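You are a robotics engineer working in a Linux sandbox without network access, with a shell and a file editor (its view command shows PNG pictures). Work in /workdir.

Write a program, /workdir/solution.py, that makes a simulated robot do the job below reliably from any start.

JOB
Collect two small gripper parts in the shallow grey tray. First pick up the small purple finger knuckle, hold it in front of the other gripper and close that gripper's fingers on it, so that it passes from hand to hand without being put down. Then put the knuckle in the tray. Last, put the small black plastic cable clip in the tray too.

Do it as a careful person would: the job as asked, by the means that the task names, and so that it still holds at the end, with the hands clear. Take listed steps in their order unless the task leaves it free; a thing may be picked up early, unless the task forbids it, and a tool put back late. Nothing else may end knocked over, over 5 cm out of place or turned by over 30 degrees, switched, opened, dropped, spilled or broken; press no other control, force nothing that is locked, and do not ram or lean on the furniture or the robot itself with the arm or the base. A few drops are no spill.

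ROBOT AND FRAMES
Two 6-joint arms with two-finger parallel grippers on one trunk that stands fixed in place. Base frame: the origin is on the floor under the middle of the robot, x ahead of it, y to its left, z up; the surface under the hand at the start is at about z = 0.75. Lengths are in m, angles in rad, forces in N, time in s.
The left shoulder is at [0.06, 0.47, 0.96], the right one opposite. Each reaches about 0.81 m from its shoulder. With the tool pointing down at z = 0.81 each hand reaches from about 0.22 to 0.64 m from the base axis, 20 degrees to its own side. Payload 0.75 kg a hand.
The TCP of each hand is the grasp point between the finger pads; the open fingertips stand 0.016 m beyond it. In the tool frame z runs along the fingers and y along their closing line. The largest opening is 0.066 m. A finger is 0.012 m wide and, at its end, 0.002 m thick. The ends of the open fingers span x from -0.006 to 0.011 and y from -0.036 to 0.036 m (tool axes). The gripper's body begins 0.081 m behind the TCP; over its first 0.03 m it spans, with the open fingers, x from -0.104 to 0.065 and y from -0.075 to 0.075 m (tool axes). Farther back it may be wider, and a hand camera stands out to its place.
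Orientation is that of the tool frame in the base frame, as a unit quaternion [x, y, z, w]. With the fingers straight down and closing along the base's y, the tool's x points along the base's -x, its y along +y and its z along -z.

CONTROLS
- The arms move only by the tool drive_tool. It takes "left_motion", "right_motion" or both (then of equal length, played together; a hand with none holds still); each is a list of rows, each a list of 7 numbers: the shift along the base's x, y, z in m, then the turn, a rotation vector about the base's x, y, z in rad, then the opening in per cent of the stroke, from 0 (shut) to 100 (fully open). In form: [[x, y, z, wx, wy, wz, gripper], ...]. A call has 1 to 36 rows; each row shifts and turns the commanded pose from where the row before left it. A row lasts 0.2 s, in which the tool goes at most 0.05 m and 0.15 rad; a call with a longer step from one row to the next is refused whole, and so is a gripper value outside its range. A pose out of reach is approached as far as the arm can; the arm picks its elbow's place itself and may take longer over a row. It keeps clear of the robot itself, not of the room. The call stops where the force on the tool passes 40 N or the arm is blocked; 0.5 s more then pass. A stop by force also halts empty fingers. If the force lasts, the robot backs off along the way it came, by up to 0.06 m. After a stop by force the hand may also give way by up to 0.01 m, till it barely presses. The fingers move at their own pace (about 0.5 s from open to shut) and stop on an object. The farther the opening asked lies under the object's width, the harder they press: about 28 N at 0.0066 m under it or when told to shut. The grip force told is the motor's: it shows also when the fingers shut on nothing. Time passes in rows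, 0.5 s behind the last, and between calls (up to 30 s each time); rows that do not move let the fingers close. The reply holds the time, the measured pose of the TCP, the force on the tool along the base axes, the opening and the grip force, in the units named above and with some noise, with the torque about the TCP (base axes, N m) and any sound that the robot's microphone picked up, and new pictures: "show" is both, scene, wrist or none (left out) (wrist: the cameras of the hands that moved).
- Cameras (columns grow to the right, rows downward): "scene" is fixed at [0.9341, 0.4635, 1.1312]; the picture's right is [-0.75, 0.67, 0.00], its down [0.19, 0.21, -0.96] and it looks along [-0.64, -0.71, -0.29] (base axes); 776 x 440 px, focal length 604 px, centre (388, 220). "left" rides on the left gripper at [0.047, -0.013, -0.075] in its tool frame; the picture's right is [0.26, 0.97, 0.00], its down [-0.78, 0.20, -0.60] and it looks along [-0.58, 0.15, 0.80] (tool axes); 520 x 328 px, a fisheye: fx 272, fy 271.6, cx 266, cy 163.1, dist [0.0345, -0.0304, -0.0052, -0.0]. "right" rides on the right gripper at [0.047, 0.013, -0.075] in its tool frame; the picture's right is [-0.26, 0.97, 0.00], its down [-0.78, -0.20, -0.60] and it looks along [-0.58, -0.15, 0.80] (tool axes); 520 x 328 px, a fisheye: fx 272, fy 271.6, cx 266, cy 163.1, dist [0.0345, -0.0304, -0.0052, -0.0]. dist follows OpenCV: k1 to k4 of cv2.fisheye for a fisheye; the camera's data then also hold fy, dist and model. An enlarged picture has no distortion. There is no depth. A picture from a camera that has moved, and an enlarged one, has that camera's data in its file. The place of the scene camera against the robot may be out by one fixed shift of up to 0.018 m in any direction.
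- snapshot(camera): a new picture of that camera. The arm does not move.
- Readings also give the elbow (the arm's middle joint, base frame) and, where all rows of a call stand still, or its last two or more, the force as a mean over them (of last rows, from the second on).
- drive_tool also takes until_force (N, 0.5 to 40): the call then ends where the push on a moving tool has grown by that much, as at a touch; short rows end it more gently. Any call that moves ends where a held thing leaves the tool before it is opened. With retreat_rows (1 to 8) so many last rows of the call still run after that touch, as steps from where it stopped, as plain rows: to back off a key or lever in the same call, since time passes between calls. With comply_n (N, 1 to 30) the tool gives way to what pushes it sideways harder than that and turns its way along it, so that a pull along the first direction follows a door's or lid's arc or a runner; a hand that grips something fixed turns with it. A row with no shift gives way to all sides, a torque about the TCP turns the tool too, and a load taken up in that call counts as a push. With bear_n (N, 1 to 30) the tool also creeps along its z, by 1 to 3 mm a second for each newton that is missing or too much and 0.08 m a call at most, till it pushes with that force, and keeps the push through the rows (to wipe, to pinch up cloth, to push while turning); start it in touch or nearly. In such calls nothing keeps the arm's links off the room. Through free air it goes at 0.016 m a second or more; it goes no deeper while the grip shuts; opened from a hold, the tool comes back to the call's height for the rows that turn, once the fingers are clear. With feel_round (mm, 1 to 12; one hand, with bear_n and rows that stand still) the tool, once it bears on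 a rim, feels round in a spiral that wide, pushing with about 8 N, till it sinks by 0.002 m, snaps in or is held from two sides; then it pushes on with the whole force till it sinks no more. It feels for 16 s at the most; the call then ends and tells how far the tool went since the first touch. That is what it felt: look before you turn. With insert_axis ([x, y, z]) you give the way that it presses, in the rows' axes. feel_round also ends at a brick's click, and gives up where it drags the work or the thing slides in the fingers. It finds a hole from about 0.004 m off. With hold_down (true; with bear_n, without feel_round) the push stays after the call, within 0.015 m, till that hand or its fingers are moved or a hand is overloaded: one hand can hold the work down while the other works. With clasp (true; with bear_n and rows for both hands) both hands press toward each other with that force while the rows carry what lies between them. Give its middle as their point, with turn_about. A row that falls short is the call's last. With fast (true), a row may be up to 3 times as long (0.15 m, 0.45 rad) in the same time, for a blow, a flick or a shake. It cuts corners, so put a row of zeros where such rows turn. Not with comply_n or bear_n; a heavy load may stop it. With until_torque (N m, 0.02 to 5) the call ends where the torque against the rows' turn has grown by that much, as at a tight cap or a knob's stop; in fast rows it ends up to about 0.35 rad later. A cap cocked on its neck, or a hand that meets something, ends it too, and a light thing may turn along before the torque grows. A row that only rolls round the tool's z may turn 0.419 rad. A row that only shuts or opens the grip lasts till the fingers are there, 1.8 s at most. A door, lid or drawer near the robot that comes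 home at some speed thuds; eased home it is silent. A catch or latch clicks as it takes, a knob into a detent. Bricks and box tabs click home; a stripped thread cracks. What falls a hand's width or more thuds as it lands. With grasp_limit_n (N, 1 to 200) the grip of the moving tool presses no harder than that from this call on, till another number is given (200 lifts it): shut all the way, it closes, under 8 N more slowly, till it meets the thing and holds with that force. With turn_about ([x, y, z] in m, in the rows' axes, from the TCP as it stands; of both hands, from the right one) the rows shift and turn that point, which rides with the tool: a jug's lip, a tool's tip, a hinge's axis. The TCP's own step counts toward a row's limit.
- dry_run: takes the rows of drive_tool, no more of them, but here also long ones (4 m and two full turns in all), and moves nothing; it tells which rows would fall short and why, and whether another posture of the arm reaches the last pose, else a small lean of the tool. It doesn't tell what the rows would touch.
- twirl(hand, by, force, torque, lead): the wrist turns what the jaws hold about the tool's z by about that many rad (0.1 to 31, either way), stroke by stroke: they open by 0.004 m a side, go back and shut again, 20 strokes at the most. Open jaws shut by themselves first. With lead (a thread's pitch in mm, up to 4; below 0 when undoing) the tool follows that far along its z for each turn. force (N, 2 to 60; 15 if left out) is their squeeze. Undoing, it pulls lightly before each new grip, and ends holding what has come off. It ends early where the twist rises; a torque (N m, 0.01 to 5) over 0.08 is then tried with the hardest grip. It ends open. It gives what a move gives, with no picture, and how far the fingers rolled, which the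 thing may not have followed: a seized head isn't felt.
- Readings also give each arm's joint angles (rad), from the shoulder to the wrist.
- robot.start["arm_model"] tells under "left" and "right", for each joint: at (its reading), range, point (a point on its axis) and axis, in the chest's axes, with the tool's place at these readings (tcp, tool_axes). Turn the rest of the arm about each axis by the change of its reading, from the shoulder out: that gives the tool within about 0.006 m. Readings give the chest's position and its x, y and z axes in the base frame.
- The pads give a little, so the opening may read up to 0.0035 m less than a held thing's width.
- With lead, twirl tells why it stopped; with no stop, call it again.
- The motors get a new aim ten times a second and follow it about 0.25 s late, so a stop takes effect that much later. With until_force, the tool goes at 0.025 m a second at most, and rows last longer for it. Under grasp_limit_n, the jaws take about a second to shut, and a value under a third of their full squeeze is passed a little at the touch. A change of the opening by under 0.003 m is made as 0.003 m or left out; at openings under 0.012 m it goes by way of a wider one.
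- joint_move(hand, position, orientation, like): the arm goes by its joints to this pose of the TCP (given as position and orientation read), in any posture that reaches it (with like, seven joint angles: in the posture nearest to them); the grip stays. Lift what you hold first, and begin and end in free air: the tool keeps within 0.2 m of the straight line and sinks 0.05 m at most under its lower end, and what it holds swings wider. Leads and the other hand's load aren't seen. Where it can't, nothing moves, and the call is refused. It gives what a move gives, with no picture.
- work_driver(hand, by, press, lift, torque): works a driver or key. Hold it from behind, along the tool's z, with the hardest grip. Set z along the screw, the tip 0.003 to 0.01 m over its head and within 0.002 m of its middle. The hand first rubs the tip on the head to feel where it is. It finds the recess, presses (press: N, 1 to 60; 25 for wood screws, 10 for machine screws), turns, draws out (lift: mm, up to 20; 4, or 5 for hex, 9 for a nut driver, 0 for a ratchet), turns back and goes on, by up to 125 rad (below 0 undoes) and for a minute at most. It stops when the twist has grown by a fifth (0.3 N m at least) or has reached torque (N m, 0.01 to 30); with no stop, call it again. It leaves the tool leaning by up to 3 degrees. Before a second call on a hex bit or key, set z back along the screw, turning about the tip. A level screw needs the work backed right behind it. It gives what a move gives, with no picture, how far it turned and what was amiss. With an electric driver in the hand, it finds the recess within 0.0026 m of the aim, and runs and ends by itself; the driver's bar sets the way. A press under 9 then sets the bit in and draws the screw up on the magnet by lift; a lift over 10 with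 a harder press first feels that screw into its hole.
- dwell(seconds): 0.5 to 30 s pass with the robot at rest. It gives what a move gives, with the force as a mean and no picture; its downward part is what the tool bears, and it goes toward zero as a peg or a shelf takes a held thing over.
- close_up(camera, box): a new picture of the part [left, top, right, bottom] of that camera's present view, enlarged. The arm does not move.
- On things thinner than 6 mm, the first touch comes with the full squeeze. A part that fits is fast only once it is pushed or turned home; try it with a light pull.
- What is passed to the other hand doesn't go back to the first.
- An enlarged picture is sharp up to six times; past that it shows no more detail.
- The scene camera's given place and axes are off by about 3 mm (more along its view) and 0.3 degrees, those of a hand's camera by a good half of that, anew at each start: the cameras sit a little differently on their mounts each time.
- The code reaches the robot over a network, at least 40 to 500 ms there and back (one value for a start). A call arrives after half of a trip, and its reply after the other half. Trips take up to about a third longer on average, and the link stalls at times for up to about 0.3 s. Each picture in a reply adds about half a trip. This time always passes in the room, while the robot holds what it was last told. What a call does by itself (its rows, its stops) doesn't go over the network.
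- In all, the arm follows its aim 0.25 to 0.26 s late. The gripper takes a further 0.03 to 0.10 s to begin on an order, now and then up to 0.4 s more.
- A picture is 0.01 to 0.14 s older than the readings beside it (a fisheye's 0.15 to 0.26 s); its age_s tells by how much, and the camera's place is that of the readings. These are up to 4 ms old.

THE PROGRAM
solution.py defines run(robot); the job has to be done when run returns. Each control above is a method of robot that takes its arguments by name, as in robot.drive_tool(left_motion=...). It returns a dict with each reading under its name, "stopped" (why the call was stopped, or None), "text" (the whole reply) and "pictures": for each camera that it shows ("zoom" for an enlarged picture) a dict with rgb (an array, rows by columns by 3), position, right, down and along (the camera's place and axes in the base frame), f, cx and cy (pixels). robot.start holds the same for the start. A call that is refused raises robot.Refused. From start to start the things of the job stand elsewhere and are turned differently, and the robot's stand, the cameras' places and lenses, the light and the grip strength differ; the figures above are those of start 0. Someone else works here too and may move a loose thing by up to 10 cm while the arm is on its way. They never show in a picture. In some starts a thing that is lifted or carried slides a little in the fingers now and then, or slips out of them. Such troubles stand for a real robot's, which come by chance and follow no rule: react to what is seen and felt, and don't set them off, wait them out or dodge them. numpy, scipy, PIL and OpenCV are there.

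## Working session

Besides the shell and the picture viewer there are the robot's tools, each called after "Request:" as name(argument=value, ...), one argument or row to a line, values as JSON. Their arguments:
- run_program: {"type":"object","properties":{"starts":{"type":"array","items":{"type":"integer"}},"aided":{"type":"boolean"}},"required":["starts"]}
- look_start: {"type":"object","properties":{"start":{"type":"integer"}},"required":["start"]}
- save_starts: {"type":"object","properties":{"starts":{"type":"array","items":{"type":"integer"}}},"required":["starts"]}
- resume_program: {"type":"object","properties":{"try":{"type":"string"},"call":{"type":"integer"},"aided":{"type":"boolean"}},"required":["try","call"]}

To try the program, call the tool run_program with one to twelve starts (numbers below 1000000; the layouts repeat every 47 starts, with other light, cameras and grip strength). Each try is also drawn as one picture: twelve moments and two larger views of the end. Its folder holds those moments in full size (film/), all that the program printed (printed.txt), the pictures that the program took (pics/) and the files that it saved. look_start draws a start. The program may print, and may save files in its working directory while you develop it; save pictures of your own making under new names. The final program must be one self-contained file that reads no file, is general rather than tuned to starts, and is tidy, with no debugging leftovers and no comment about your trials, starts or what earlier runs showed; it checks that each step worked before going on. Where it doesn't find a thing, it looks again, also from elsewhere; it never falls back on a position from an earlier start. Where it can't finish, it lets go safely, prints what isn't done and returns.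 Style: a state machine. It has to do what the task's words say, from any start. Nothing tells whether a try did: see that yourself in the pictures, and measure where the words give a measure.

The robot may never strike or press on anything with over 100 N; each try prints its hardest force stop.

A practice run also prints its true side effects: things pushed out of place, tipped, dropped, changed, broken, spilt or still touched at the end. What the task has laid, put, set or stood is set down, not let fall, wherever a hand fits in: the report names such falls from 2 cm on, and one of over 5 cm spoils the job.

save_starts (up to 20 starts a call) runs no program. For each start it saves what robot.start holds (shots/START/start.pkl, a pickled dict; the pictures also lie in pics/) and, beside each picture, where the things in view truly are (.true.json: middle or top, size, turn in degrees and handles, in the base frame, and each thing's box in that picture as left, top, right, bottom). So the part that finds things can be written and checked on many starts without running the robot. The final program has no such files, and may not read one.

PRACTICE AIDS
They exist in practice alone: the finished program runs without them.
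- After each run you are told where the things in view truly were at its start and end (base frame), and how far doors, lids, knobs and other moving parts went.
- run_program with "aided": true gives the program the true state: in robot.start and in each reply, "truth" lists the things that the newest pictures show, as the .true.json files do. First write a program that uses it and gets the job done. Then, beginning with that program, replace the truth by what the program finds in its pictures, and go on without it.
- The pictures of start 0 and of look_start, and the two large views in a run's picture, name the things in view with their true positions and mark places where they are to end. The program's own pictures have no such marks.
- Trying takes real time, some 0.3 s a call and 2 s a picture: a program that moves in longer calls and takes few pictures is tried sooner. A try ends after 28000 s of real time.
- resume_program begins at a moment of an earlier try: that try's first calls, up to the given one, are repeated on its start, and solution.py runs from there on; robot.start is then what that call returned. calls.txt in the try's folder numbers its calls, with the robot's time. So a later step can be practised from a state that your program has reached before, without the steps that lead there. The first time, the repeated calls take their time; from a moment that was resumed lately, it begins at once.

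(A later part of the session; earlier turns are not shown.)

Request:
run_program(
  starts=[38,39,40,41,44,45],
  aided=true,
)

```text
start 38: the program ran to its end; ended at 159 s after 93 calls; force stops 1, the hardest at 40 N; side effects: black cable clip was let fall 5 cm into its place; picture: runs/013_start38/film.png
truly, at the start (base frame, m): small purple finger knuckle middle [0.509, 0.057, 0.756], turned 41.0 degrees; parts tray middle [0.543, -0.205, 0.76], turned 150.0 degrees; black cable clip middle [0.329, -0.107, 0.755], turned 106.0 degrees; large stepper motor shaft middle [0.346, -0.283, 0.809], turned to 0.0 degrees (shut 0.0, open 360.0); large stepper motor middle [0.345, -0.279, 0.775], turned 110.0 degrees; brown prototype board middle [0.4, -0.211, 0.752], turned 59.0 degrees; yellow motor strap middle [0.398, -0.287, 0.752], turned 63.0 degrees; boom signal wire middle [0.585, -0.483, 0.98]; boom servo wire middle [0.597, -0.488, 0.966]; camera head middle [0.693, -0.414, 1.034], turned to 0.0 degrees (shut 0.0, open 40.0); boom video cable middle [0.631, -0.494, 0.98]; lens focus ring middle [0.722, -0.377, 1.041], turned to 0.0 degrees (shut 0.0, open 120.0); boom forearm middle [0.567, -0.558, 1.056], turned to 0.0 degrees (shut 0.0, open 25.0); camera head lead middle [0.677, -0.462, 1.01]; boom turntable middle [0.607, -0.499, 0.852], turned to -0.0 degrees (shut 0.0, open 20.0); boom upper link middle [0.562, -0.589, 0.987], turned to -0.0 degrees (shut 0.0, open 20.0)
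truly, at the end (base frame, m): small purple finger knuckle middle [0.529, -0.183, 0.76], turned -137.0 degrees; parts tray middle [0.545, -0.204, 0.76], turned 149.0 degrees; black cable clip middle [0.361, 0.056, 0.755], turned 82.0 degrees; large stepper motor shaft middle [0.346, -0.283, 0.809], turned to 0.0 degrees (shut 0.0, open 360.0); large stepper motor middle [0.345, -0.279, 0.775], turned 110.0 degrees; yellow motor strap middle [0.398, -0.287, 0.752], turned 63.0 degrees; brown prototype board middle [0.4, -0.211, 0.752], turned 59.0 degrees; boom signal wire middle [0.585, -0.483, 0.98]; boom servo wire middle [0.597, -0.488, 0.966]; boom forearm middle [0.567, -0.558, 1.056], turned to 0.0 degrees (shut 0.0, open 25.0); boom upper link middle [0.562, -0.589, 0.987], turned to -0.0 degrees (shut 0.0, open 20.0); boom video cable middle [0.631, -0.494, 0.98]; press lever middle [0.666, 0.38, 1.031], turned to -0.0 degrees (shut 0.0, open 125.0); boom turntable middle [0.607, -0.499, 0.852], turned to -0.0 degrees (shut 0.0, open 20.0); camera head middle [0.693, -0.414, 1.034], turned to 0.0 degrees (shut 0.0, open 40.0); lens focus ring middle [0.722, -0.377, 1.041], turned to 0.0 degrees (shut 0.0, open 120.0)
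truly, parts that move: large stepper motor shaft turns from 0 (shut) to 360 (open) degrees: 0 at the start, 0 to 0 on the way, 0 at the end; camera head turns from 0 (shut) to 40 (open) degrees: 0 at the start, 0 to 0 on the way, 0 at the end; lens focus ring turns from 0 (shut) to 120 (open) degrees: 0 at the start, 0 to 0 on the way, 0 at the end; boom forearm turns from 0 (shut) to 25 (open) degrees: 0 at the start, 0 to 0 on the way, 0 at the end; boom turntable turns from 0 (shut) to 20 (open) degrees: -0 at the start, -0 to -0 on the way, -0 at the end; boom upper link turns from 0 (shut) to 20 (open) degrees: -0 at the start, -0 to -0 on the way, -0 at the end; press ram slides from 0 (shut) to 34 (open) mm: 0 at the start, 0 to 0 on the way, 0 at the end; press lever turns from 0 (shut) to 125 (open) degrees: -0 at the start, -0 to -0 on the way, -0 at the end
pick_knuckle: the left arm was stopped: stopped in row 6 (left hand): the force on the tool passed its limit at 40 N (the readings are from after the stop); the commanded pose is now the measured one
pick_clip: the cable clip is no longer where it was
practice drop T
pick_clip: the part has slipped from the right hand
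Done: the knuckle has passed from hand to hand, and it and the clip lie in the tray.

start 39: the program ran to its end; ended at 418 s after 309 calls; force stops 0; side effects: none; picture: runs/013_start39/film.png
truly, at the start (base frame, m): small purple finger knuckle middle [0.31, -0.036, 0.756], turned -121.0 degrees; parts tray middle [0.631, -0.097, 0.76], turned -120.0 degrees; black cable clip middle [0.355, -0.111, 0.755], turned -64.0 degrees; large stepper motor shaft middle [0.346, -0.283, 0.809], turned to 0.0 degrees (shut 0.0, open 360.0); large stepper motor middle [0.345, -0.279, 0.775], turned 110.0 degrees; brown prototype board middle [0.4, -0.211, 0.752], turned 59.0 degrees; yellow motor strap middle [0.398, -0.287, 0.752], turned 63.0 degrees; boom signal wire middle [0.585, -0.483, 0.98]; boom servo wire middle [0.597, -0.488, 0.966]; camera head middle [0.693, -0.414, 1.034], turned to 0.0 degrees (shut 0.0, open 40.0); boom video cable middle [0.631, -0.494, 0.98]; boom forearm middle [0.567, -0.558, 1.056], turned to 0.0 degrees (shut 0.0, open 25.0); lens focus ring middle [0.722, -0.377, 1.041], turned to 0.0 degrees (shut 0.0, open 120.0); camera head lead middle [0.677, -0.462, 1.01]; boom turntable middle [0.607, -0.499, 0.852], turned to -0.0 degrees (shut 0.0, open 20.0); boom upper link middle [0.562, -0.589, 0.987], turned to -0.0 degrees (shut 0.0, open 20.0)
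truly, at the end (base frame, m): small purple finger knuckle middle [0.134, -0.179, 0.052], turned 30.0 degrees; parts tray middle [0.631, -0.097, 0.76], turned -120.0 degrees; black cable clip middle [0.355, -0.111, 0.755], turned -64.0 degrees; large stepper motor shaft middle [0.346, -0.283, 0.809], turned to 0.0 degrees (shut 0.0, open 360.0); large stepper motor middle [0.345, -0.279, 0.775], turned 110.0 degrees; yellow motor strap middle [0.398, -0.287, 0.752], turned 63.0 degrees; brown prototype board middle [0.4, -0.211, 0.752], turned 59.0 degrees; boom signal wire middle [0.585, -0.483, 0.98]; boom servo wire middle [0.597, -0.488, 0.966]; boom forearm middle [0.567, -0.558, 1.056], turned to 0.0 degrees (shut 0.0, open 25.0); boom upper link middle [0.562, -0.589, 0.987], turned to -0.0 degrees (shut 0.0, open 20.0); boom video cable middle [0.631, -0.494, 0.98]; press lever middle [0.666, 0.38, 1.031], turned to -0.0 degrees (shut 0.0, open 125.0); boom turntable middle [0.607, -0.499, 0.852], turned to -0.0 degrees (shut 0.0, open 20.0); camera head middle [0.693, -0.414, 1.034], turned to 0.0 degrees (shut 0.0, open 40.0); lens focus ring middle [0.722, -0.377, 1.041], turned to 0.0 degrees (shut 0.0, open 120.0)
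truly, parts that move: large stepper motor shaft turns from 0 (shut) to 360 (open) degrees: 0 at the start, 0 to 0 on the way, 0 at the end; camera head turns from 0 (shut) to 40 (open) degrees: 0 at the start, 0 to 0 on the way, 0 at the end; boom forearm turns from 0 (shut) to 25 (open) degrees: 0 at the start, 0 to 0 on the way, 0 at the end; lens focus ring turns from 0 (shut) to 120 (open) degrees: 0 at the start, 0 to 0 on the way, 0 at the end; boom turntable turns from 0 (shut) to 20 (open) degrees: -0 at the start, -0 to -0 on the way, -0 at the end; boom upper link turns from 0 (shut) to 20 (open) degrees: -0 at the start, -0 to -0 on the way, -0 at the end; press ram slides from 0 (shut) to 34 (open) mm: 0 at the start, 0 to 0 on the way, 0 at the end; press lever turns from 0 (shut) to 125 (open) degrees: -0 at the start, -0 to -0 on the way, -0 at the end
practice drop T
pick_knuckle: the part has slipped from the left hand
pick_knuckle: the knuckle is nowhere to be seen
pick_knuckle: the knuckle is nowhere to be seen
pick_knuckle: the knuckle is nowhere to be seen
pick_knuckle: the knuckle is nowhere to be seen
pick_knuckle: the knuckle is nowhere to be seen
pick_knuckle: the knuckle is nowhere to be seen
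Not done: passing the knuckle from hand to hand; putting the knuckle in the tray; putting the cable clip in the tray

start 40: the program ran to its end; ended at 472 s after 306 calls; force stops 0; side effects: none; picture: runs/013_start40/film.png
truly, at the start (base frame, m): small purple finger knuckle middle [0.299, 0.051, 0.756], turned -121.0 degrees; parts tray middle [0.559, -0.088, 0.76], turned -11.0 degrees; black cable clip middle [0.335, -0.043, 0.755], turned -65.0 degrees; large stepper motor shaft middle [0.296, -0.283, 0.809], turned to 0.0 degrees (shut 0.0, open 360.0); brown prototype board middle [0.35, -0.212, 0.752], turned 59.0 degrees; large stepper motor middle [0.295, -0.279, 0.775], turned 110.0 degrees; yellow motor strap middle [0.348, -0.288, 0.752], turned 63.0 degrees; press lever middle [0.616, 0.38, 1.031], turned to -0.0 degrees (shut 0.0, open 125.0); boom signal wire middle [0.535, -0.483, 0.98]; boom servo wire middle [0.547, -0.488, 0.966]; camera head middle [0.643, -0.414, 1.034], turned to 0.0 degrees (shut 0.0, open 40.0); lens focus ring middle [0.672, -0.377, 1.041], turned to 0.0 degrees (shut 0.0, open 120.0); press ram middle [0.69, 0.34, 0.903], slid to 0.0 (shut 0.0, open 0.034); boom video cable middle [0.581, -0.494, 0.98]; boom turntable middle [0.557, -0.499, 0.852], turned to -0.0 degrees (shut 0.0, open 20.0)
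truly, at the end (base frame, m): small purple finger knuckle middle [0.152, 0.086, 0.052], turned -175.0 degrees; parts tray middle [0.559, -0.088, 0.76], turned -11.0 degrees; black cable clip middle [0.335, -0.043, 0.755], turned -65.0 degrees; large stepper motor shaft middle [0.296, -0.283, 0.809], turned to 0.0 degrees (shut 0.0, open 360.0); large stepper motor middle [0.295, -0.279, 0.775], turned 110.0 degrees; yellow motor strap middle [0.348, -0.288, 0.752], turned 63.0 degrees; brown prototype board middle [0.35, -0.212, 0.752], turned 59.0 degrees; boom signal wire middle [0.535, -0.483, 0.98]; boom servo wire middle [0.547, -0.488, 0.966]; boom forearm middle [0.517, -0.558, 1.056], turned to 0.0 degrees (shut 0.0, open 25.0); press lever middle [0.616, 0.38, 1.031], turned to -0.0 degrees (shut 0.0, open 125.0); boom video cable middle [0.581, -0.494, 0.98]; boom upper link middle [0.512, -0.589, 0.987], turned to -0.0 degrees (shut 0.0, open 20.0); boom turntable middle [0.557, -0.499, 0.852], turned to -0.0 degrees (shut 0.0, open 20.0); camera head middle [0.643, -0.414, 1.034], turned to 0.0 degrees (shut 0.0, open 40.0); lens focus ring middle [0.672, -0.377, 1.041], turned to 0.0 degrees (shut 0.0, open 120.0)
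truly, parts that move: large stepper motor shaft turns from 0 (shut) to 360 (open) degrees: 0 at the start, 0 to 0 on the way, 0 at the end; press lever turns from 0 (shut) to 125 (open) degrees: -0 at the start, -0 to -0 on the way, -0 at the end; camera head turns from 0 (shut) to 40 (open) degrees: 0 at the start, 0 to 0 on the way, 0 at the end; lens focus ring turns from 0 (shut) to 120 (open) degrees: 0 at the start, 0 to 0 on the way, 0 at the end; press ram slides from 0 (shut) to 34 (open) mm: 0 at the start, 0 to 0 on the way, 0 at the end; boom turntable turns from 0 (shut) to 20 (open) degrees: -0 at the start, -0 to -0 on the way, -0 at the end; boom forearm turns from 0 (shut) to 25 (open) degrees: 0 at the start, 0 to 0 on the way, 0 at the end; boom upper link turns from 0 (shut) to 20 (open) degrees: -0 at the start, -0 to -0 on the way, -0 at the end
practice drop T
pick_knuckle: the part has slipped from the left hand
pick_knuckle: the knuckle is nowhere to be seen
pick_knuckle: the knuckle is nowhere to be seen
pick_knuckle: the knuckle is nowhere to be seen
pick_knuckle: the knuckle is nowhere to be seen
pick_knuckle: the knuckle is nowhere to be seen
pick_knuckle: the knuckle is nowhere to be seen
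Not done: passing the knuckle from hand to hand; putting the knuckle in the tray; putting the cable clip in the tray

start 41: the program ran to its end; ended at 204 s after 126 calls; force stops 0; side effects: cable clip was dropped, not set down; black cable clip was let fall 6 cm into its place; picture: runs/013_start41/film.png
truly, at the start (base frame, m): small purple finger knuckle middle [0.494, 0.199, 0.756], turned 141.0 degrees; parts tray middle [0.584, -0.037, 0.76], turned -88.0 degrees; black cable clip middle [0.489, -0.128, 0.755], turned -133.0 degrees; large stepper motor shaft middle [0.346, -0.233, 0.809], turned to 0.0 degrees (shut 0.0, open 360.0); large stepper motor middle [0.345, -0.229, 0.775], turned 110.0 degrees; brown prototype board middle [0.4, -0.162, 0.752], turned 59.0 degrees; yellow motor strap middle [0.398, -0.238, 0.752], turned 63.0 degrees; boom signal wire middle [0.585, -0.433, 0.98]; boom servo wire middle [0.597, -0.438, 0.966]; camera head middle [0.693, -0.364, 1.034], turned to 0.0 degrees (shut 0.0, open 40.0); lens focus ring middle [0.722, -0.327, 1.041], turned to 0.0 degrees (shut 0.0, open 120.0); boom video cable middle [0.631, -0.444, 0.98]
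truly, at the end (base frame, m): small purple finger knuckle middle [0.581, -0.009, 0.76], turned 18.0 degrees; parts tray middle [0.584, -0.037, 0.76], turned -88.0 degrees; black cable clip middle [0.423, -0.07, 0.756], turned -21.0 degrees; large stepper motor shaft middle [0.346, -0.233, 0.809], turned to 0.0 degrees (shut 0.0, open 360.0); large stepper motor middle [0.345, -0.229, 0.775], turned 110.0 degrees; yellow motor strap middle [0.398, -0.238, 0.752], turned 63.0 degrees; brown prototype board middle [0.4, -0.162, 0.752], turned 59.0 degrees; boom servo wire middle [0.597, -0.438, 0.966]; boom forearm middle [0.567, -0.508, 1.056], turned to 0.0 degrees (shut 0.0, open 25.0); boom upper link middle [0.562, -0.539, 0.987], turned to -0.0 degrees (shut 0.0, open 20.0); boom turntable middle [0.607, -0.449, 0.852], turned to -0.0 degrees (shut 0.0, open 20.0); press lever middle [0.666, 0.43, 1.031], turned to -0.0 degrees (shut 0.0, open 125.0); camera head middle [0.693, -0.364, 1.034], turned to 0.0 degrees (shut 0.0, open 40.0); lens focus ring middle [0.722, -0.327, 1.041], turned to 0.0 degrees (shut 0.0, open 120.0)
truly, parts that move: large stepper motor shaft turns from 0 (shut) to 360 (open) degrees: 0 at the start, 0 to 0 on the way, 0 at the end; camera head turns from 0 (shut) to 40 (open) degrees: 0 at the start, 0 to 0 on the way, 0 at the end; lens focus ring turns from 0 (shut) to 120 (open) degrees: 0 at the start, 0 to 0 on the way, 0 at the end; boom forearm turns from 0 (shut) to 25 (open) degrees: 0 at the start, 0 to 0 on the way, 0 at the end; boom upper link turns from 0 (shut) to 20 (open) degrees: -0 at the start, -0 to -0 on the way, -0 at the end; boom turntable turns from 0 (shut) to 20 (open) degrees: -0 at the start, -0 to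 -0 on the way, -0 at the end; press ram slides from 0 (shut) to 34 (open) mm: 0 at the start, 0 to 0 on the way, 0 at the end; press lever turns from 0 (shut) to 125 (open) degrees: -0 at the start, -0 to -0 on the way, -0 at the end
practice drop T
pick_knuckle: the part has slipped from the left hand
pick_clip: the cable clip is no longer where it was
practice drop T
pick_clip: the part has slipped from the right hand
check: the cable clip is not seen in the tray
Done: the knuckle has passed from hand to hand, and it and the clip lie in the tray.

start 44: the program ran to its end; ended at 215 s after 120 calls; force stops 0; side effects: cable clip was dropped, not set down; black cable clip was let fall 7 cm into its place; picture: runs/013_start44/film.png
truly, at the start (base frame, m): small purple finger knuckle middle [0.467, 0.157, 0.756], turned 97.0 degrees; parts tray middle [0.532, -0.156, 0.76], turned -131.0 degrees; black cable clip middle [0.439, -0.022, 0.755], turned 54.0 degrees; large stepper motor shaft middle [0.296, -0.183, 0.809], turned to 0.0 degrees (shut 0.0, open 360.0); large stepper motor middle [0.295, -0.179, 0.775], turned 110.0 degrees; yellow motor strap middle [0.348, -0.188, 0.752], turned 63.0 degrees; brown prototype board middle [0.35, -0.112, 0.752], turned 59.0 degrees; boom signal wire middle [0.535, -0.383, 0.98]; boom servo wire middle [0.547, -0.388, 0.966]; boom forearm middle [0.517, -0.458, 1.056], turned to 0.0 degrees (shut 0.0, open 25.0); boom video cable middle [0.581, -0.394, 0.98]; camera head middle [0.643, -0.314, 1.034], turned to 0.0 degrees (shut 0.0, open 40.0); camera head lead middle [0.626, -0.362, 1.01]; lens focus ring middle [0.672, -0.277, 1.041], turned to 0.0 degrees (shut 0.0, open 120.0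); boom upper link middle [0.512, -0.489, 0.987], turned to -0.0 degrees (shut 0.0, open 20.0); boom turntable middle [0.557, -0.399, 0.852], turned to -0.0 degrees (shut 0.0, open 20.0)
truly, at the end (base frame, m): small purple finger knuckle middle [0.556, -0.131, 0.76], turned -134.0 degrees; parts tray middle [0.532, -0.156, 0.76], turned -131.0 degrees; black cable clip middle [0.437, 0.035, 0.755], turned -35.0 degrees; boom signal wire middle [0.535, -0.383, 0.98]; large stepper motor shaft middle [0.296, -0.183, 0.809], turned to 0.0 degrees (shut 0.0, open 360.0); boom servo wire middle [0.547, -0.388, 0.966]; boom forearm middle [0.517, -0.458, 1.056], turned to 0.0 degrees (shut 0.0, open 25.0); boom upper link middle [0.512, -0.489, 0.987], turned to -0.0 degrees (shut 0.0, open 20.0); large stepper motor middle [0.295, -0.179, 0.775], turned 110.0 degrees; boom video cable middle [0.581, -0.394, 0.98]; yellow motor strap middle [0.348, -0.188, 0.752], turned 63.0 degrees; boom turntable middle [0.557, -0.399, 0.852], turned to -0.0 degrees (shut 0.0, open 20.0); camera head lead middle [0.626, -0.362, 1.01]; brown prototype board middle [0.35, -0.112, 0.752], turned 59.0 degrees; camera head middle [0.643, -0.314, 1.034], turned to 0.0 degrees (shut 0.0, open 40.0); grey motor cable middle [0.569, -0.496, 0.816]
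truly, parts that move: large stepper motor shaft turns from 0 (shut) to 360 (open) degrees: 0 at the start, 0 to 0 on the way, 0 at the end; boom forearm turns from 0 (shut) to 25 (open) degrees: 0 at the start, 0 to 0 on the way, 0 at the end; camera head turns from 0 (shut) to 40 (open) degrees: 0 at the start, 0 to 0 on the way, 0 at the end; lens focus ring turns from 0 (shut) to 120 (open) degrees: 0 at the start, 0 to 0 on the way, 0 at the end; boom upper link turns from 0 (shut) to 20 (open) degrees: -0 at the start, -0 to -0 on the way, -0 at the end; boom turntable turns from 0 (shut) to 20 (open) degrees: -0 at the start, -0 to -0 on the way, -0 at the end; press ram slides from 0 (shut) to 34 (open) mm: 0 at the start, 0 to 0 on the way, 0 at the end; press lever turns from 0 (shut) to 125 (open) degrees: -0 at the start, -0 to -0 on the way, -0 at the end
practice drop T
pick_knuckle: the part has slipped from the left hand
practice drop T
pick_clip: the part has slipped from the right hand
practice drop T
pick_clip: the part has slipped from the right hand
Done: the knuckle has passed from hand to hand, and it and the clip lie in the tray.

start 45: the program ran to its end; ended at 255 s after 123 calls; force stops 5, the hardest at 40 N; side effects: cable clip was dropped, not set down; black cable clip was let fall 6 cm into its place; picture: runs/013_start45/film.png
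truly, at the start (base frame, m): small purple finger knuckle middle [0.508, 0.079, 0.756], turned -94.0 degrees; parts tray middle [0.546, -0.148, 0.76], turned 105.0 degrees; black cable clip middle [0.34, -0.072, 0.755], turned 13.0 degrees; large stepper motor shaft middle [0.296, -0.233, 0.809], turned to 0.0 degrees (shut 0.0, open 360.0); large stepper motor middle [0.295, -0.229, 0.775], turned 110.0 degrees; brown prototype board middle [0.35, -0.162, 0.752], turned 59.0 degrees; yellow motor strap middle [0.348, -0.238, 0.752], turned 63.0 degrees; boom signal wire middle [0.535, -0.433, 0.98]; boom servo wire middle [0.547, -0.438, 0.966]; camera head middle [0.643, -0.364, 1.034], turned to 0.0 degrees (shut 0.0, open 40.0); boom video cable middle [0.581, -0.444, 0.98]; lens focus ring middle [0.672, -0.327, 1.041], turned to 0.0 degrees (shut 0.0, open 120.0); boom turntable middle [0.557, -0.449, 0.852], turned to -0.0 degrees (shut 0.0, open 20.0); boom forearm middle [0.517, -0.508, 1.056], turned to 0.0 degrees (shut 0.0, open 25.0); boom upper link middle [0.512, -0.539, 0.987], turned to -0.0 degrees (shut 0.0, open 20.0); orange motor wire middle [0.579, -0.532, 0.805]
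truly, at the end (base frame, m): small purple finger knuckle middle [0.555, -0.164, 0.76], turned 43.0 degrees; parts tray middle [0.546, -0.148, 0.76], turned 105.0 degrees; black cable clip middle [0.292, 0.009, 0.755], turned -51.0 degrees; large stepper motor shaft middle [0.296, -0.233, 0.809], turned to 0.0 degrees (shut 0.0, open 360.0); large stepper motor middle [0.295, -0.229, 0.775], turned 110.0 degrees; boom signal wire middle [0.535, -0.433, 0.98]; boom servo wire middle [0.547, -0.438, 0.966]; yellow motor strap middle [0.348, -0.238, 0.752], turned 63.0 degrees; boom forearm middle [0.517, -0.508, 1.056], turned to 0.0 degrees (shut 0.0, open 25.0); boom upper link middle [0.512, -0.539, 0.987], turned to -0.0 degrees (shut 0.0, open 20.0); boom video cable middle [0.581, -0.444, 0.98]; brown prototype board middle [0.35, -0.162, 0.752], turned 59.0 degrees; boom turntable middle [0.557, -0.449, 0.852], turned to -0.0 degrees (shut 0.0, open 20.0); press lever middle [0.616, 0.43, 1.031], turned to -0.0 degrees (shut 0.0, open 125.0); camera head middle [0.643, -0.364, 1.034], turned to 0.0 degrees (shut 0.0, open 40.0); lens focus ring middle [0.672, -0.327, 1.041], turned to 0.0 degrees (shut 0.0, open 120.0)
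truly, parts that move: large stepper motor shaft turns from 0 (shut) to 360 (open) degrees: 0 at the start, 0 to 0 on the way, 0 at the end; camera head turns from 0 (shut) to 40 (open) degrees: 0 at the start, 0 to 0 on the way, 0 at the end; lens focus ring turns from 0 (shut) to 120 (open) degrees: 0 at the start, 0 to 0 on the way, 0 at the end; boom turntable turns from 0 (shut) to 20 (open) degrees: -0 at the start, -0 to -0 on the way, -0 at the end; boom forearm turns from 0 (shut) to 25 (open) degrees: 0 at the start, 0 to 0 on the way, 0 at the end; boom upper link turns from 0 (shut) to 20 (open) degrees: -0 at the start, -0 to -0 on the way, -0 at the end; press ram slides from 0 (shut) to 34 (open) mm: 0 at the start, 0 to 0 on the way, 0 at the end; press lever turns from 0 (shut) to 125 (open) degrees: -0 at the start, -0 to -0 on the way, -0 at the end
practice drop T
pick_knuckle: the part has slipped from the left hand
practice drop T
pick_clip: the part has slipped from the right hand
practice drop T
pick_clip: the part has slipped from the right hand
pick_clip: the right arm was stopped: stopped in row 3 (right hand): the force on the tool passed its limit at 40 N (the readings are from after the stop); the commanded pose is now the measured one
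pick_clip: the right arm was stopped: stopped in row 3 (right hand): the force on the tool passed its limit at 40 N (the readings are from after the stop); the commanded pose is now the measured one
pick_clip: the right arm was stopped: stopped in row 4 (right hand): the force on the tool passed its limit at 40 N (the readings are from after the stop); the commanded pose is now the measured one
pick_clip: the right arm was stopped: stopped in row 4 (right hand): the force on the tool passed its limit at 40 N (the readings are from after the stop); the commanded pose is now the measured one
pick_clip: the right arm was stopped: stopped in row 4 (right hand): the force on the tool passed its limit at 40 N (the readings are from after the stop); the commanded pose is now the measured one
Not done: putting the cable clip in the tray
```

```bash
cd /workdir/dev; for s in 38 41 44; do echo == $s; grep -A3 'lies_in_tray cable' ../runs/013_start$s/log.txt | cut -c1-150; done; echo; grep -B8 -A3 'STOP stopped' ../runs/013_start38/log.txt | cut -c1-150;  echo; sed -n '/FAULT T/,$p' ../runs/013_start45/log.txt | tail -62 | grep -v 'grip' | cut -c1-140 | head -50
```

```text
== 38
145.2  DO lies_in_tray cable clip
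151.2   right travel [ 509.5 -215.9  879.5] tilt 0 err [-1.6  0.4 -5.6] 1.2deg n 1 F [ 0.2  0.2 -1.1]
151.2   see 26 recognise_tray  m0.88 [ 543.6 -198.8  766.4] tilt 2 yaw 151 sh99 (0.1s)
151.2     True {'knuckle': array([ 23.1, -10.7,   9.7]), 'cable clip': array([-71.7, -44. ,  11.9])}
--
153.2  DO lies_in_tray cable clip
153.2   see 28 recognise_tray  m0.95 [ 543.4 -197.3  766.2] tilt 2 yaw 151 sh99 (0.1s)
153.2     True {'knuckle': array([ 23.1, -10.8,   9.7]), 'cable clip': array([ 21.9, -46.8,   9.3])}
158.5   right move [ 300. -330.  980.] tilt 0 err [-0.3 -1.   0.6] 0.3deg n 1 F [-1.2 -0.2 -1.5]
== 41
181.4  DO lies_in_tray cable clip
187.9   right move [530.8 -80.1 859.7] tilt 20 err [1.4 1.6 4.9] 0.6deg n 1 F [-2.  -1.6 -2.4]
187.9   right travel [530.8 -80.1 859.7] tilt 20 err [1.4 1.6 4.9] 0.6deg n 1 F [-2.  -1.6 -2.4]
187.9   see 31 recognise_tray  m0.87 [586.7 -33.3 772.1] tilt 2 yaw 89 sh99 (0.1s)
--
191.6  DO lies_in_tray cable clip
191.6   see 33 recognise_tray  m0.89 [587.1 -33.2 771.5] tilt 1 yaw 89 sh99 (0.1s)
191.6   see 34 recognise_tray  m1.00 [583.2 -48.8 756.4] tilt 1 yaw 92 sh99 (0.1s)
191.6     False {'knuckle': array([28.5,  0.8,  9.8])}
--
191.6  DO lies_in_tray cable clip
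194.3   right travel [532.5 -90.  865.8] tilt 15 err [-2.7 -0.9 -3.3] 0.7deg n 1 F [-11.6 -10.   -5.4]
194.3   see 35 recognise_tray  m0.81 [588.5 -34.2 772.1] tilt 2 yaw 89 sh99 (0.1s)
194.3     True {'knuckle': array([28.5,  0.8,  9.8]), 'cable clip': array([-67.3, -46.7,  11.8])}
--
198.2  DO lies_in_tray cable clip
198.2   see 37 recognise_tray  m0.91 [588.3 -33.2 771.3] tilt 1 yaw 89 sh99 (0.1s)
198.2     True {'knuckle': array([28.8,  0.4,  9.8]), 'cable clip': array([-67.4, -46.1,  11.8])}
204.2   right move [ 300. -330.  980.] tilt 0 err [-0.4 -0.5 -0.2] 0.4deg n 1 F [ 1.5  0.6 -0.5]
== 44
201.3  DO lies_in_tray cable clip
204.2   right travel [ 496.6 -177.1  879.5] tilt 0 err [-1.9 -1.4 -3.6] 0.5deg n 1 F [-10.3  -7.7  -3.9]
204.2   see 31 recognise_tray  m0.94 [ 530.3 -156.4  766. ] tilt 2 yaw 45 sh99 (0.1s)
204.2     True {'knuckle': array([35.4, -2.6, 10.8]), 'cable clip': array([71.4, 27.5, 10.5])}
--
208.3  DO lies_in_tray cable clip
208.3   see 33 recognise_tray  m0.99 [ 529.6 -156.2  765.3] tilt 2 yaw 45 sh99 (0.1s)
208.3     True {'knuckle': array([35.1, -2.7, 10.9]), 'cable clip': array([71.3, 28.8, 10.2])}
214.5   right move [ 300. -330.  980.] tilt 0 err [-1.2 -1.9 -0.5] 0.2deg n 1 F [-5.9 -2.8 -5.3]

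 13.6   left move [493.2  48.5 784.3] tilt 18 err [ 0.1  0.6 -0.9] 0.2deg n 2 F [  9.  -10.2  -1.9]
 13.6   see 5 follow knuckle m0.96 [507.3  55.3 756.4] tilt 2 yaw -138 sh14 (0.1s)
 19.3   left move [501.3  49.7 755.3] tilt 18 err [ 0.2 -0.2 -1. ] 0.1deg n 3 F [ 1.  -2.8 -0.6]
 19.3   see 6 follow knuckle m0.94 [507.5  56.5 756.3] tilt 2 yaw -137 sh14 (0.1s)
 20.9   left grip 17 -> 17.0
 22.3   left grip 0 -> 13.1
 22.3    held [-8.3  1.4  0.2] x [ 95.6 -17.7 -23.3] None
 24.7   left move [502.   50.  794.7] tilt 18 err [-0.5 -1.2 -0.1] 0.4deg n 1 F [-13.3  14.   -1.7]
 29.2   STOP stopped in row 6 (left hand): the force on the tool passed its limit at 40 N (the readings are from after the stop); the commanded pose i
 29.2   left move [501.6  48.8 834.6] tilt 23 err [-44.9  52.7  -7.2] 0.4deg n 1 F [ 11.  -13.6  -0.3]
 29.2   left travel [501.6  48.8 834.6] tilt 23 err [-44.9  52.7  -7.2] 0.4deg n 1 F [ 11.  -13.6  -0.3]
 29.2 !! pick_knuckle the left arm was stopped: stopped in row 6 (left hand): the force on the tool passed its limit at 40 N (the readings are from af

198.5 STATE pick_clip
198.5   see 28 recognise cable clip m0.89 [318.  -60.2 748.8] tilt 0 yaw 45 sh12 (0.1s)
205.6   right travel [308.1 -70.1 826.5] tilt 0 err [-0.  -4.3 -2.5] 1.8deg n 1 F [-2.8 -5.  -1.5]
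205.6   see 29 recognise cable clip m0.90 [304.9 -57.5 759. ] tilt 4 yaw 37 sh12 (0.2s)
205.6  DO take right cable clip   
209.0   right move [309.8 -56.3 785.6] tilt 4 err [-1.2  0.5 -0.3] 0.3deg n 1 F [ 1.9  1.3 -1.7]
209.0   see 30 follow cable clip m0.95 [307.2 -59.5 758.7] tilt 5 yaw 36 sh12 (0.1s)
212.4   right move [310.2 -57.  755.3] tilt 5 err [-0.9 -0.9 -0.6] 0.3deg n 1 F [ 0.1  0.  -2.1]
212.4   see 31 follow cable clip m0.89 [309.6 -61.  760. ] tilt 4 yaw 35 sh12 (0.1s)
215.1   right move [312.7 -58.7 756.6] tilt 5 err [ 0.7  0.7 -0.6] 0.3deg n 1 F [ 1.4  3.7 -3.4]
215.1   see 32 follow cable clip m0.86 [309.5 -60.5 761.1] tilt 5 yaw 35 sh12 (0.0s)
219.9   right move [312.5 -58.2 757.6] tilt 5 err [0.  0.7 0.6] 0.4deg n 2 F [ 0.8  0.6 -0.8]
219.9   see 33 follow cable clip m0.86 [309.2 -60.6 761.3] tilt 6 yaw 35 sh12 (0.0s)
224.1    held [ 4.6  0.2 -2.8] x [-99.8  -3.    5.6] None
226.9   right move [312.6 -57.6 798.5] tilt 5 err [-0.1 -0.1 -1.7] 0.3deg n 1 F [ 5.3  6.4 -1.9]
230.9   right travel [312.5 -57.7 816.8] tilt 49 err [ 0.8 -1.2 -0.6] 1.6deg n 1 F [ -4.1 -13.2  -0.8]
230.9   FAULT T [313.3 -58.9 816.1]
235.6 !! pick_clip the part has slipped from the right hand
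235.6 STATE recover
240.1   right move [292.4 -25.7 851.2] tilt 49 err [ 1.2 -1.  -5.8] 0.8deg n 1 F [ -2.1 -13.   -3.2]
241.9 STATE pick_clip
241.9  DO lies_in_tray cable clip
243.5   right travel [ 506.  -158.8  879.5] tilt 0 err [-207.3  132.1  -30.1] 47.6deg n 1 F [ -8.1 -35.9   1.2]
243.5 !! lies_in_tray the right arm was stopped: stopped in row 3 (right hand): the force on the tool passed its limit at 40 N (the readings
243.5 !! pick_clip the right arm was stopped: stopped in row 3 (right hand): the force on the tool passed its limit at 40 N (the readings ar
243.5 STATE recover
243.5 STATE pick_clip
243.5  DO lies_in_tray cable clip
245.2   right travel [ 497.4 -164.8  909.5] tilt 0 err [-187.3  133.1  -62.3] 45.5deg n 1 F [-10.8 -34.5   1.6]
245.2 !! lies_in_tray the right arm was stopped: stopped in row 3 (right hand): the force on the tool passed its limit at 40 N (the readings
245.2 !! pick_clip the right arm was stopped: stopped in row 3 (right hand): the force on the tool passed its limit at 40 N (the readings ar
245.2 STATE recover
245.2 STATE pick_clip
245.2  DO lies_in_tray cable clip
246.8   right travel [ 488.8 -170.8  939.5] tilt 0 err [-163.   132.   -90.1] 41.9deg n 1 F [-12.3 -33.9   0.3]
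246.8 !! lies_in_tray the right arm was stopped: stopped in row 4 (right hand): the force on the tool passed its limit at 40 N (the readings
246.8 !! pick_clip the right arm was stopped: stopped in row 4 (right hand): the force on the tool passed its limit at 40 N (the readings ar
246.8 STATE recover
246.8 STATE pick_clip
246.8  DO lies_in_tray cable clip
248.4   right travel [ 506.  -158.8  879.5] tilt 0 err [-166.2  113.8  -34.4] 39.2deg n 1 F [-14.5 -32.8   0.8]
248.4 !! lies_in_tray the right arm was stopped: stopped in row 4 (right hand): the force on the tool passed its limit at 40 N (the readings
248.4 !! pick_clip the right arm was stopped: stopped in row 4 (right hand): the force on the tool passed its limit at 40 N (the readings ar
248.4 STATE recover
248.4 STATE pick_clip
248.4  DO lies_in_tray cable clip
250.1   right travel [ 497.4 -164.8  909.5] tilt 0 err [-140.6  111.9  -63.3] 35.4deg n 1 F [-15.5 -30.2   1.1]
250.1 !! lies_in_tray the right arm was stopped: stopped in row 4 (right hand): the force on the tool passed its limit at 40 N (the readings
250.1 !! pick_clip the right arm was stopped: stopped in row 4 (right hand): the force on the tool passed its limit at 40 N (the readings ar
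250.1 STATE give_up
```

```bash
cd /workdir/dev && ls -la . src && wc -l src/* && cat src/1_geometry.py
```

```text
.:
total 188
drwxr-xr-x 5 agent agent  4096 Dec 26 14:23 .
drwxr-xr-x 8 agent agent  4096 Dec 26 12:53 ..
-rw-r--r-- 1 agent agent  2477 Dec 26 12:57 base0.py
-rw-r--r-- 1 agent agent  3162 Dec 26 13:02 base1.py
-rw-r--r-- 1 agent agent   337 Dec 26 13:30 build.py
-rw-r--r-- 1 agent agent  2195 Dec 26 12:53 common.py
-rw-r--r-- 1 agent agent   994 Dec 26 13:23 draw.py
-rw-r--r-- 1 agent agent   266 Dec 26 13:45 ed.py
-rw-r--r-- 1 agent agent  3409 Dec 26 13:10 fing.py
-rw-r--r-- 1 agent agent   964 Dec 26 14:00 lib.py
-rw-r--r-- 1 agent agent 45120 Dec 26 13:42 rows.npy
-rw-r--r-- 1 agent agent  2501 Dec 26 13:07 shape.py
-rw-r--r-- 1 agent agent   729 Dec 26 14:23 show.py
drwxr-xr-x 2 agent agent  4096 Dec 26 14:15 src
drwxr-xr-x 2 agent agent  4096 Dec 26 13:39 src_v1
drwxr-xr-x 2 agent agent  4096 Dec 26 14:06 src_v2
-rw-r--r-- 1 agent agent   968 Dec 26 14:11 summ.py
-rw-r--r-- 1 agent agent  1061 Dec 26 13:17 t1.py
-rw-r--r-- 1 agent agent  1114 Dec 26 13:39 t10.py
-rw-r--r-- 1 agent agent  2485 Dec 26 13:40 t11.py
-rw-r--r-- 1 agent agent  2002 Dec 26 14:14 t12.py
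-rw-r--r-- 1 agent agent  1058 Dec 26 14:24 t13.py
-rw-r--r-- 1 agent agent   632 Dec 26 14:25 t14.py
-rw-r--r-- 1 agent agent   400 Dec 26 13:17 t2.py
-rw-r--r-- 1 agent agent  1037 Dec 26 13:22 t3.py
-rw-r--r-- 1 agent agent   817 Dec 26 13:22 t4.py
-rw-r--r-- 1 agent agent  1734 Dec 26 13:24 t5.py
-rw-r--r-- 1 agent agent  1145 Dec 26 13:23 t6.py
-rw-r--r-- 1 agent agent  1691 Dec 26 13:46 t7.py
-rw-r--r-- 1 agent agent  1505 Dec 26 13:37 t8.py
-rw-r--r-- 1 agent agent  1425 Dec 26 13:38 t9.py
-rw-r--r-- 1 agent agent  6344 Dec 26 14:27 tail.py
-rw-r--r-- 1 agent agent   406 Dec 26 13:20 tray_shape.py
-rw-r--r-- 1 agent agent  4332 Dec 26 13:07 vis0.py

src:
total 72
drwxr-xr-x 2 agent agent  4096 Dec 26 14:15 .
drwxr-xr-x 5 agent agent  4096 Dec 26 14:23 ..
-rw-r--r-- 1 agent agent  6656 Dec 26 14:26 1_geometry.py
-rw-r--r-- 1 agent agent 18388 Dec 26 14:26 2_vision.py
-rw-r--r-- 1 agent agent 15118 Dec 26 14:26 3_arm.py
-rw-r--r-- 1 agent agent 17348 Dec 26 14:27 4_job.py
  194 src/1_geometry.py
  365 src/2_vision.py
  278 src/3_arm.py
  402 src/4_job.py
 1239 total
"""Pass the purple knuckle from hand to hand, then put it and the black cable clip in the grey tray.

Poses are 4x4 matrices in the base frame (m, rad). The arms' readings are some millimetres and
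degrees off, so every approach is steered by the hand's own camera: the outline of the thing in
the picture is matched with a model of its shape, which tells where it lies from the fingertips.
"""
from collections import Counter
from dataclasses import dataclass, replace
from enum import Enum
from functools import cached_property

import cv2
import numpy as np
from scipy.interpolate import interp1d
from scipy.ndimage import binary_fill_holes, gaussian_filter1d, map_coordinates
from scipy.spatial.transform import Rotation

MM = 0.001
DEG = np.pi / 180
TABLE_Z = 0.75
CLUTTER_Z = 0.82  # Travelling hands stay above the low things on the bench.


class Setback(Exception):
    """A step has not worked."""


# ------------------------------------------------------------------------------------------ poses


def shift(x=0.0, y=0.0, z=0.0):
    offset = np.stack(np.broadcast_arrays(x, y, z), -1)
    pose = np.tile(np.eye(4), offset.shape[:-1] + (1, 1))
    pose[..., :3, 3] = offset
    return pose


def turn(axis, angle):
    i, j = {"x": (1, 2), "y": (2, 0), "z": (0, 1)}[axis]
    pose = np.tile(np.eye(4), np.shape(angle) + (1, 1))
    pose[..., i, i] = pose[..., j, j] = np.cos(angle)
    pose[..., j, i] = np.sin(angle)
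    pose[..., i, j] = -np.sin(angle)
    return pose


def make_pose(position, axes):
    pose = shift(*position)
    pose[:3, :3] = axes
    return pose


def place_of(pose):
    return pose[..., :3, 3]


def axes_of(pose):
    return pose[..., :3, :3]


def inverse(pose):
    return np.linalg.inv(pose)


def transform(pose, points):
    return np.atleast_2d(points) @ np.swapaxes(axes_of(pose), -1, -2) + pose[..., None, :3, 3]


def turn_between(first, second):
    """The rotation vector, in the base's axes, that turns one pose's axes into the other's."""
    return Rotation.from_matrix(axes_of(second) @ np.swapaxes(axes_of(first), -1, -2)).as_rotvec()


def length(vector):
    return np.linalg.norm(vector, axis=-1)


def joined(vectors):
    return np.vstack([np.empty((0, 3)), *vectors])


def combinations(*choices):
    return [values.ravel() for values in np.meshgrid(*choices, indexing="ij")]


def grid(xs, ys, z):
    return np.column_stack(combinations(xs, ys, [z]))


def degrees(first, last, step):
    return np.arange(first, last + 1, step) * DEG


def excess(value, limit, scale):
    """A cost that is zero up to the limit and one at a scale's distance beyond it."""
    return (np.maximum(value - limit, 0) / scale) ** 2


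def lack(value, limit, scale):
    """A cost that is zero down to the limit and one at a scale's distance under it."""
    return excess(limit, value, scale)


def cheapest(cost, *choices):
    """The lowest cost, and the choices that go with it."""
    best = np.argmin(cost)
    return (cost[best], *(choice[best] for choice in choices))


DOWN = turn("y", np.pi)


# ----------------------------------------------------------------------------------------- shapes


def rounded_block(x, half_length, half_width, radius, bottom, top, bevel=0.0):
    """The corner points of a convex block with rounded upright edges, from sizes in mm."""
    angles = np.concatenate([np.linspace(k, k + 1, 8 if radius else 1) for k in range(4)]) * np.pi / 2
    corners = np.repeat([(1, 1), (-1, 1), (-1, -1), (1, -1)], len(angles) // 4, axis=0)
    half = np.array([half_length, half_width])
    ring = corners * (half - radius) + radius * np.c_[np.cos(angles), np.sin(angles)]
    inset = ring * (1 - bevel / half)
    layers = (inset, bottom), (ring, bottom + bevel), (ring, top - bevel), (inset, top)
    points = np.vstack([np.c_[layer + [x, 0], np.full(len(layer), z)] for layer, z in layers])
    return np.unique(points, axis=0) * MM


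@dataclass
class Shape:
    """A thing as it lies: the origin is on the surface under it, x along its length, z up."""

    pieces: list  # Convex sets of points.
    grips: tuple = ()  # The x of the places where it can be gripped across y.

    def __post_init__(self):
        self.points = np.vstack(self.pieces)
        self.size = np.ptp(self.points, axis=0)
        self.middle = np.array([0, 0, self.points[:, 2].max() - self.size[2] / 2])

    def tipped(self, rotation):
        points = transform(rotation, self.points)
        low, high = points.min(0), points.max(0)
        settle = shift(0, -(low[1] + high[1]) / 2, -low[2]) @ rotation
        return Shape([transform(settle, piece) for piece in self.pieces], self.grips)


def knuckle_shapes():
    """Two round bosses, one of them forked, joined by a waist: lying flat, and on its side."""
    pieces = [rounded_block(-9, 7, 7, 7, 0, 12, 0.5), rounded_block(-4.5, 4.5, 4.8, 0, 0, 12, 0.5)]
    for prong in (0, 3.3), (8.7, 12):
        pieces += [rounded_block(9, 7, 7, 7, *prong, 0.5), rounded_block(0, 9, 4.8, 0, *prong, 0.5)]
    flat = Shape(pieces, (-9 * MM, 9 * MM))
    return [flat, flat.tipped(turn("x", 90 * DEG))]


def clip_shapes():
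    """A plate with a tube across it: on the plate, on either side, and on its back."""
    tube = rounded_block(5, 4.5, 4.5, 4.5, -6, 6, 0.6)[:, [0, 2, 1]] + [0, 0, 5.1 * MM]
    flat = Shape([rounded_block(0, 13, 6, 3.6, 0, 3, 0.6), tube], (4 * MM,))
    tumbles = turn("x", 90 * DEG), turn("x", -90 * DEG), turn("y", -21 * DEG) @ turn("x", np.pi)
    return [flat] + [flat.tipped(rotation) for rotation in tumbles]


def finger_pieces(gap, height=28 * MM):
    """The ends of both fingers; the origin is midway between their tips, the axes are the tool's."""
    return [
        np.array([(x, side * (gap / 2 + y), -back)
                  for back in (0, height)
                  for x in (-4.9 * MM - 0.34 * back, 4.9 * MM + 0.19 * back)
                  for y in (0.09 * back, 1.8 * MM + 0.48 * back)])
        for side in (1, -1)
    ]


TRAY = Shape([rounded_block(0, 74.3, 49.3, 9.5, 19, 20)])  # The rim alone: the walls look like wood.
TRAY_INSIDE = np.array([72, 47]) * MM
TRAY_FLOOR, TRAY_RIM = 4.5 * MM, 20 * MM


@dataclass
class Sighting:
    shape: Shape
    pose: np.ndarray
    match: float = 0.0  # From 0 to 1: how well the shape explains the outline seen.

    @property
    def middle(self):
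        return transform(self.pose, self.shape.middle)[0]

    def on_table(self):
        """The same thing, level and at the table's height."""
        x, y, _ = place_of(self.pose)
        yaw = np.arctan2(self.pose[1, 0], self.pose[0, 0])
        return replace(self, pose=shift(x, y, TABLE_Z) @ turn("z", yaw))
```

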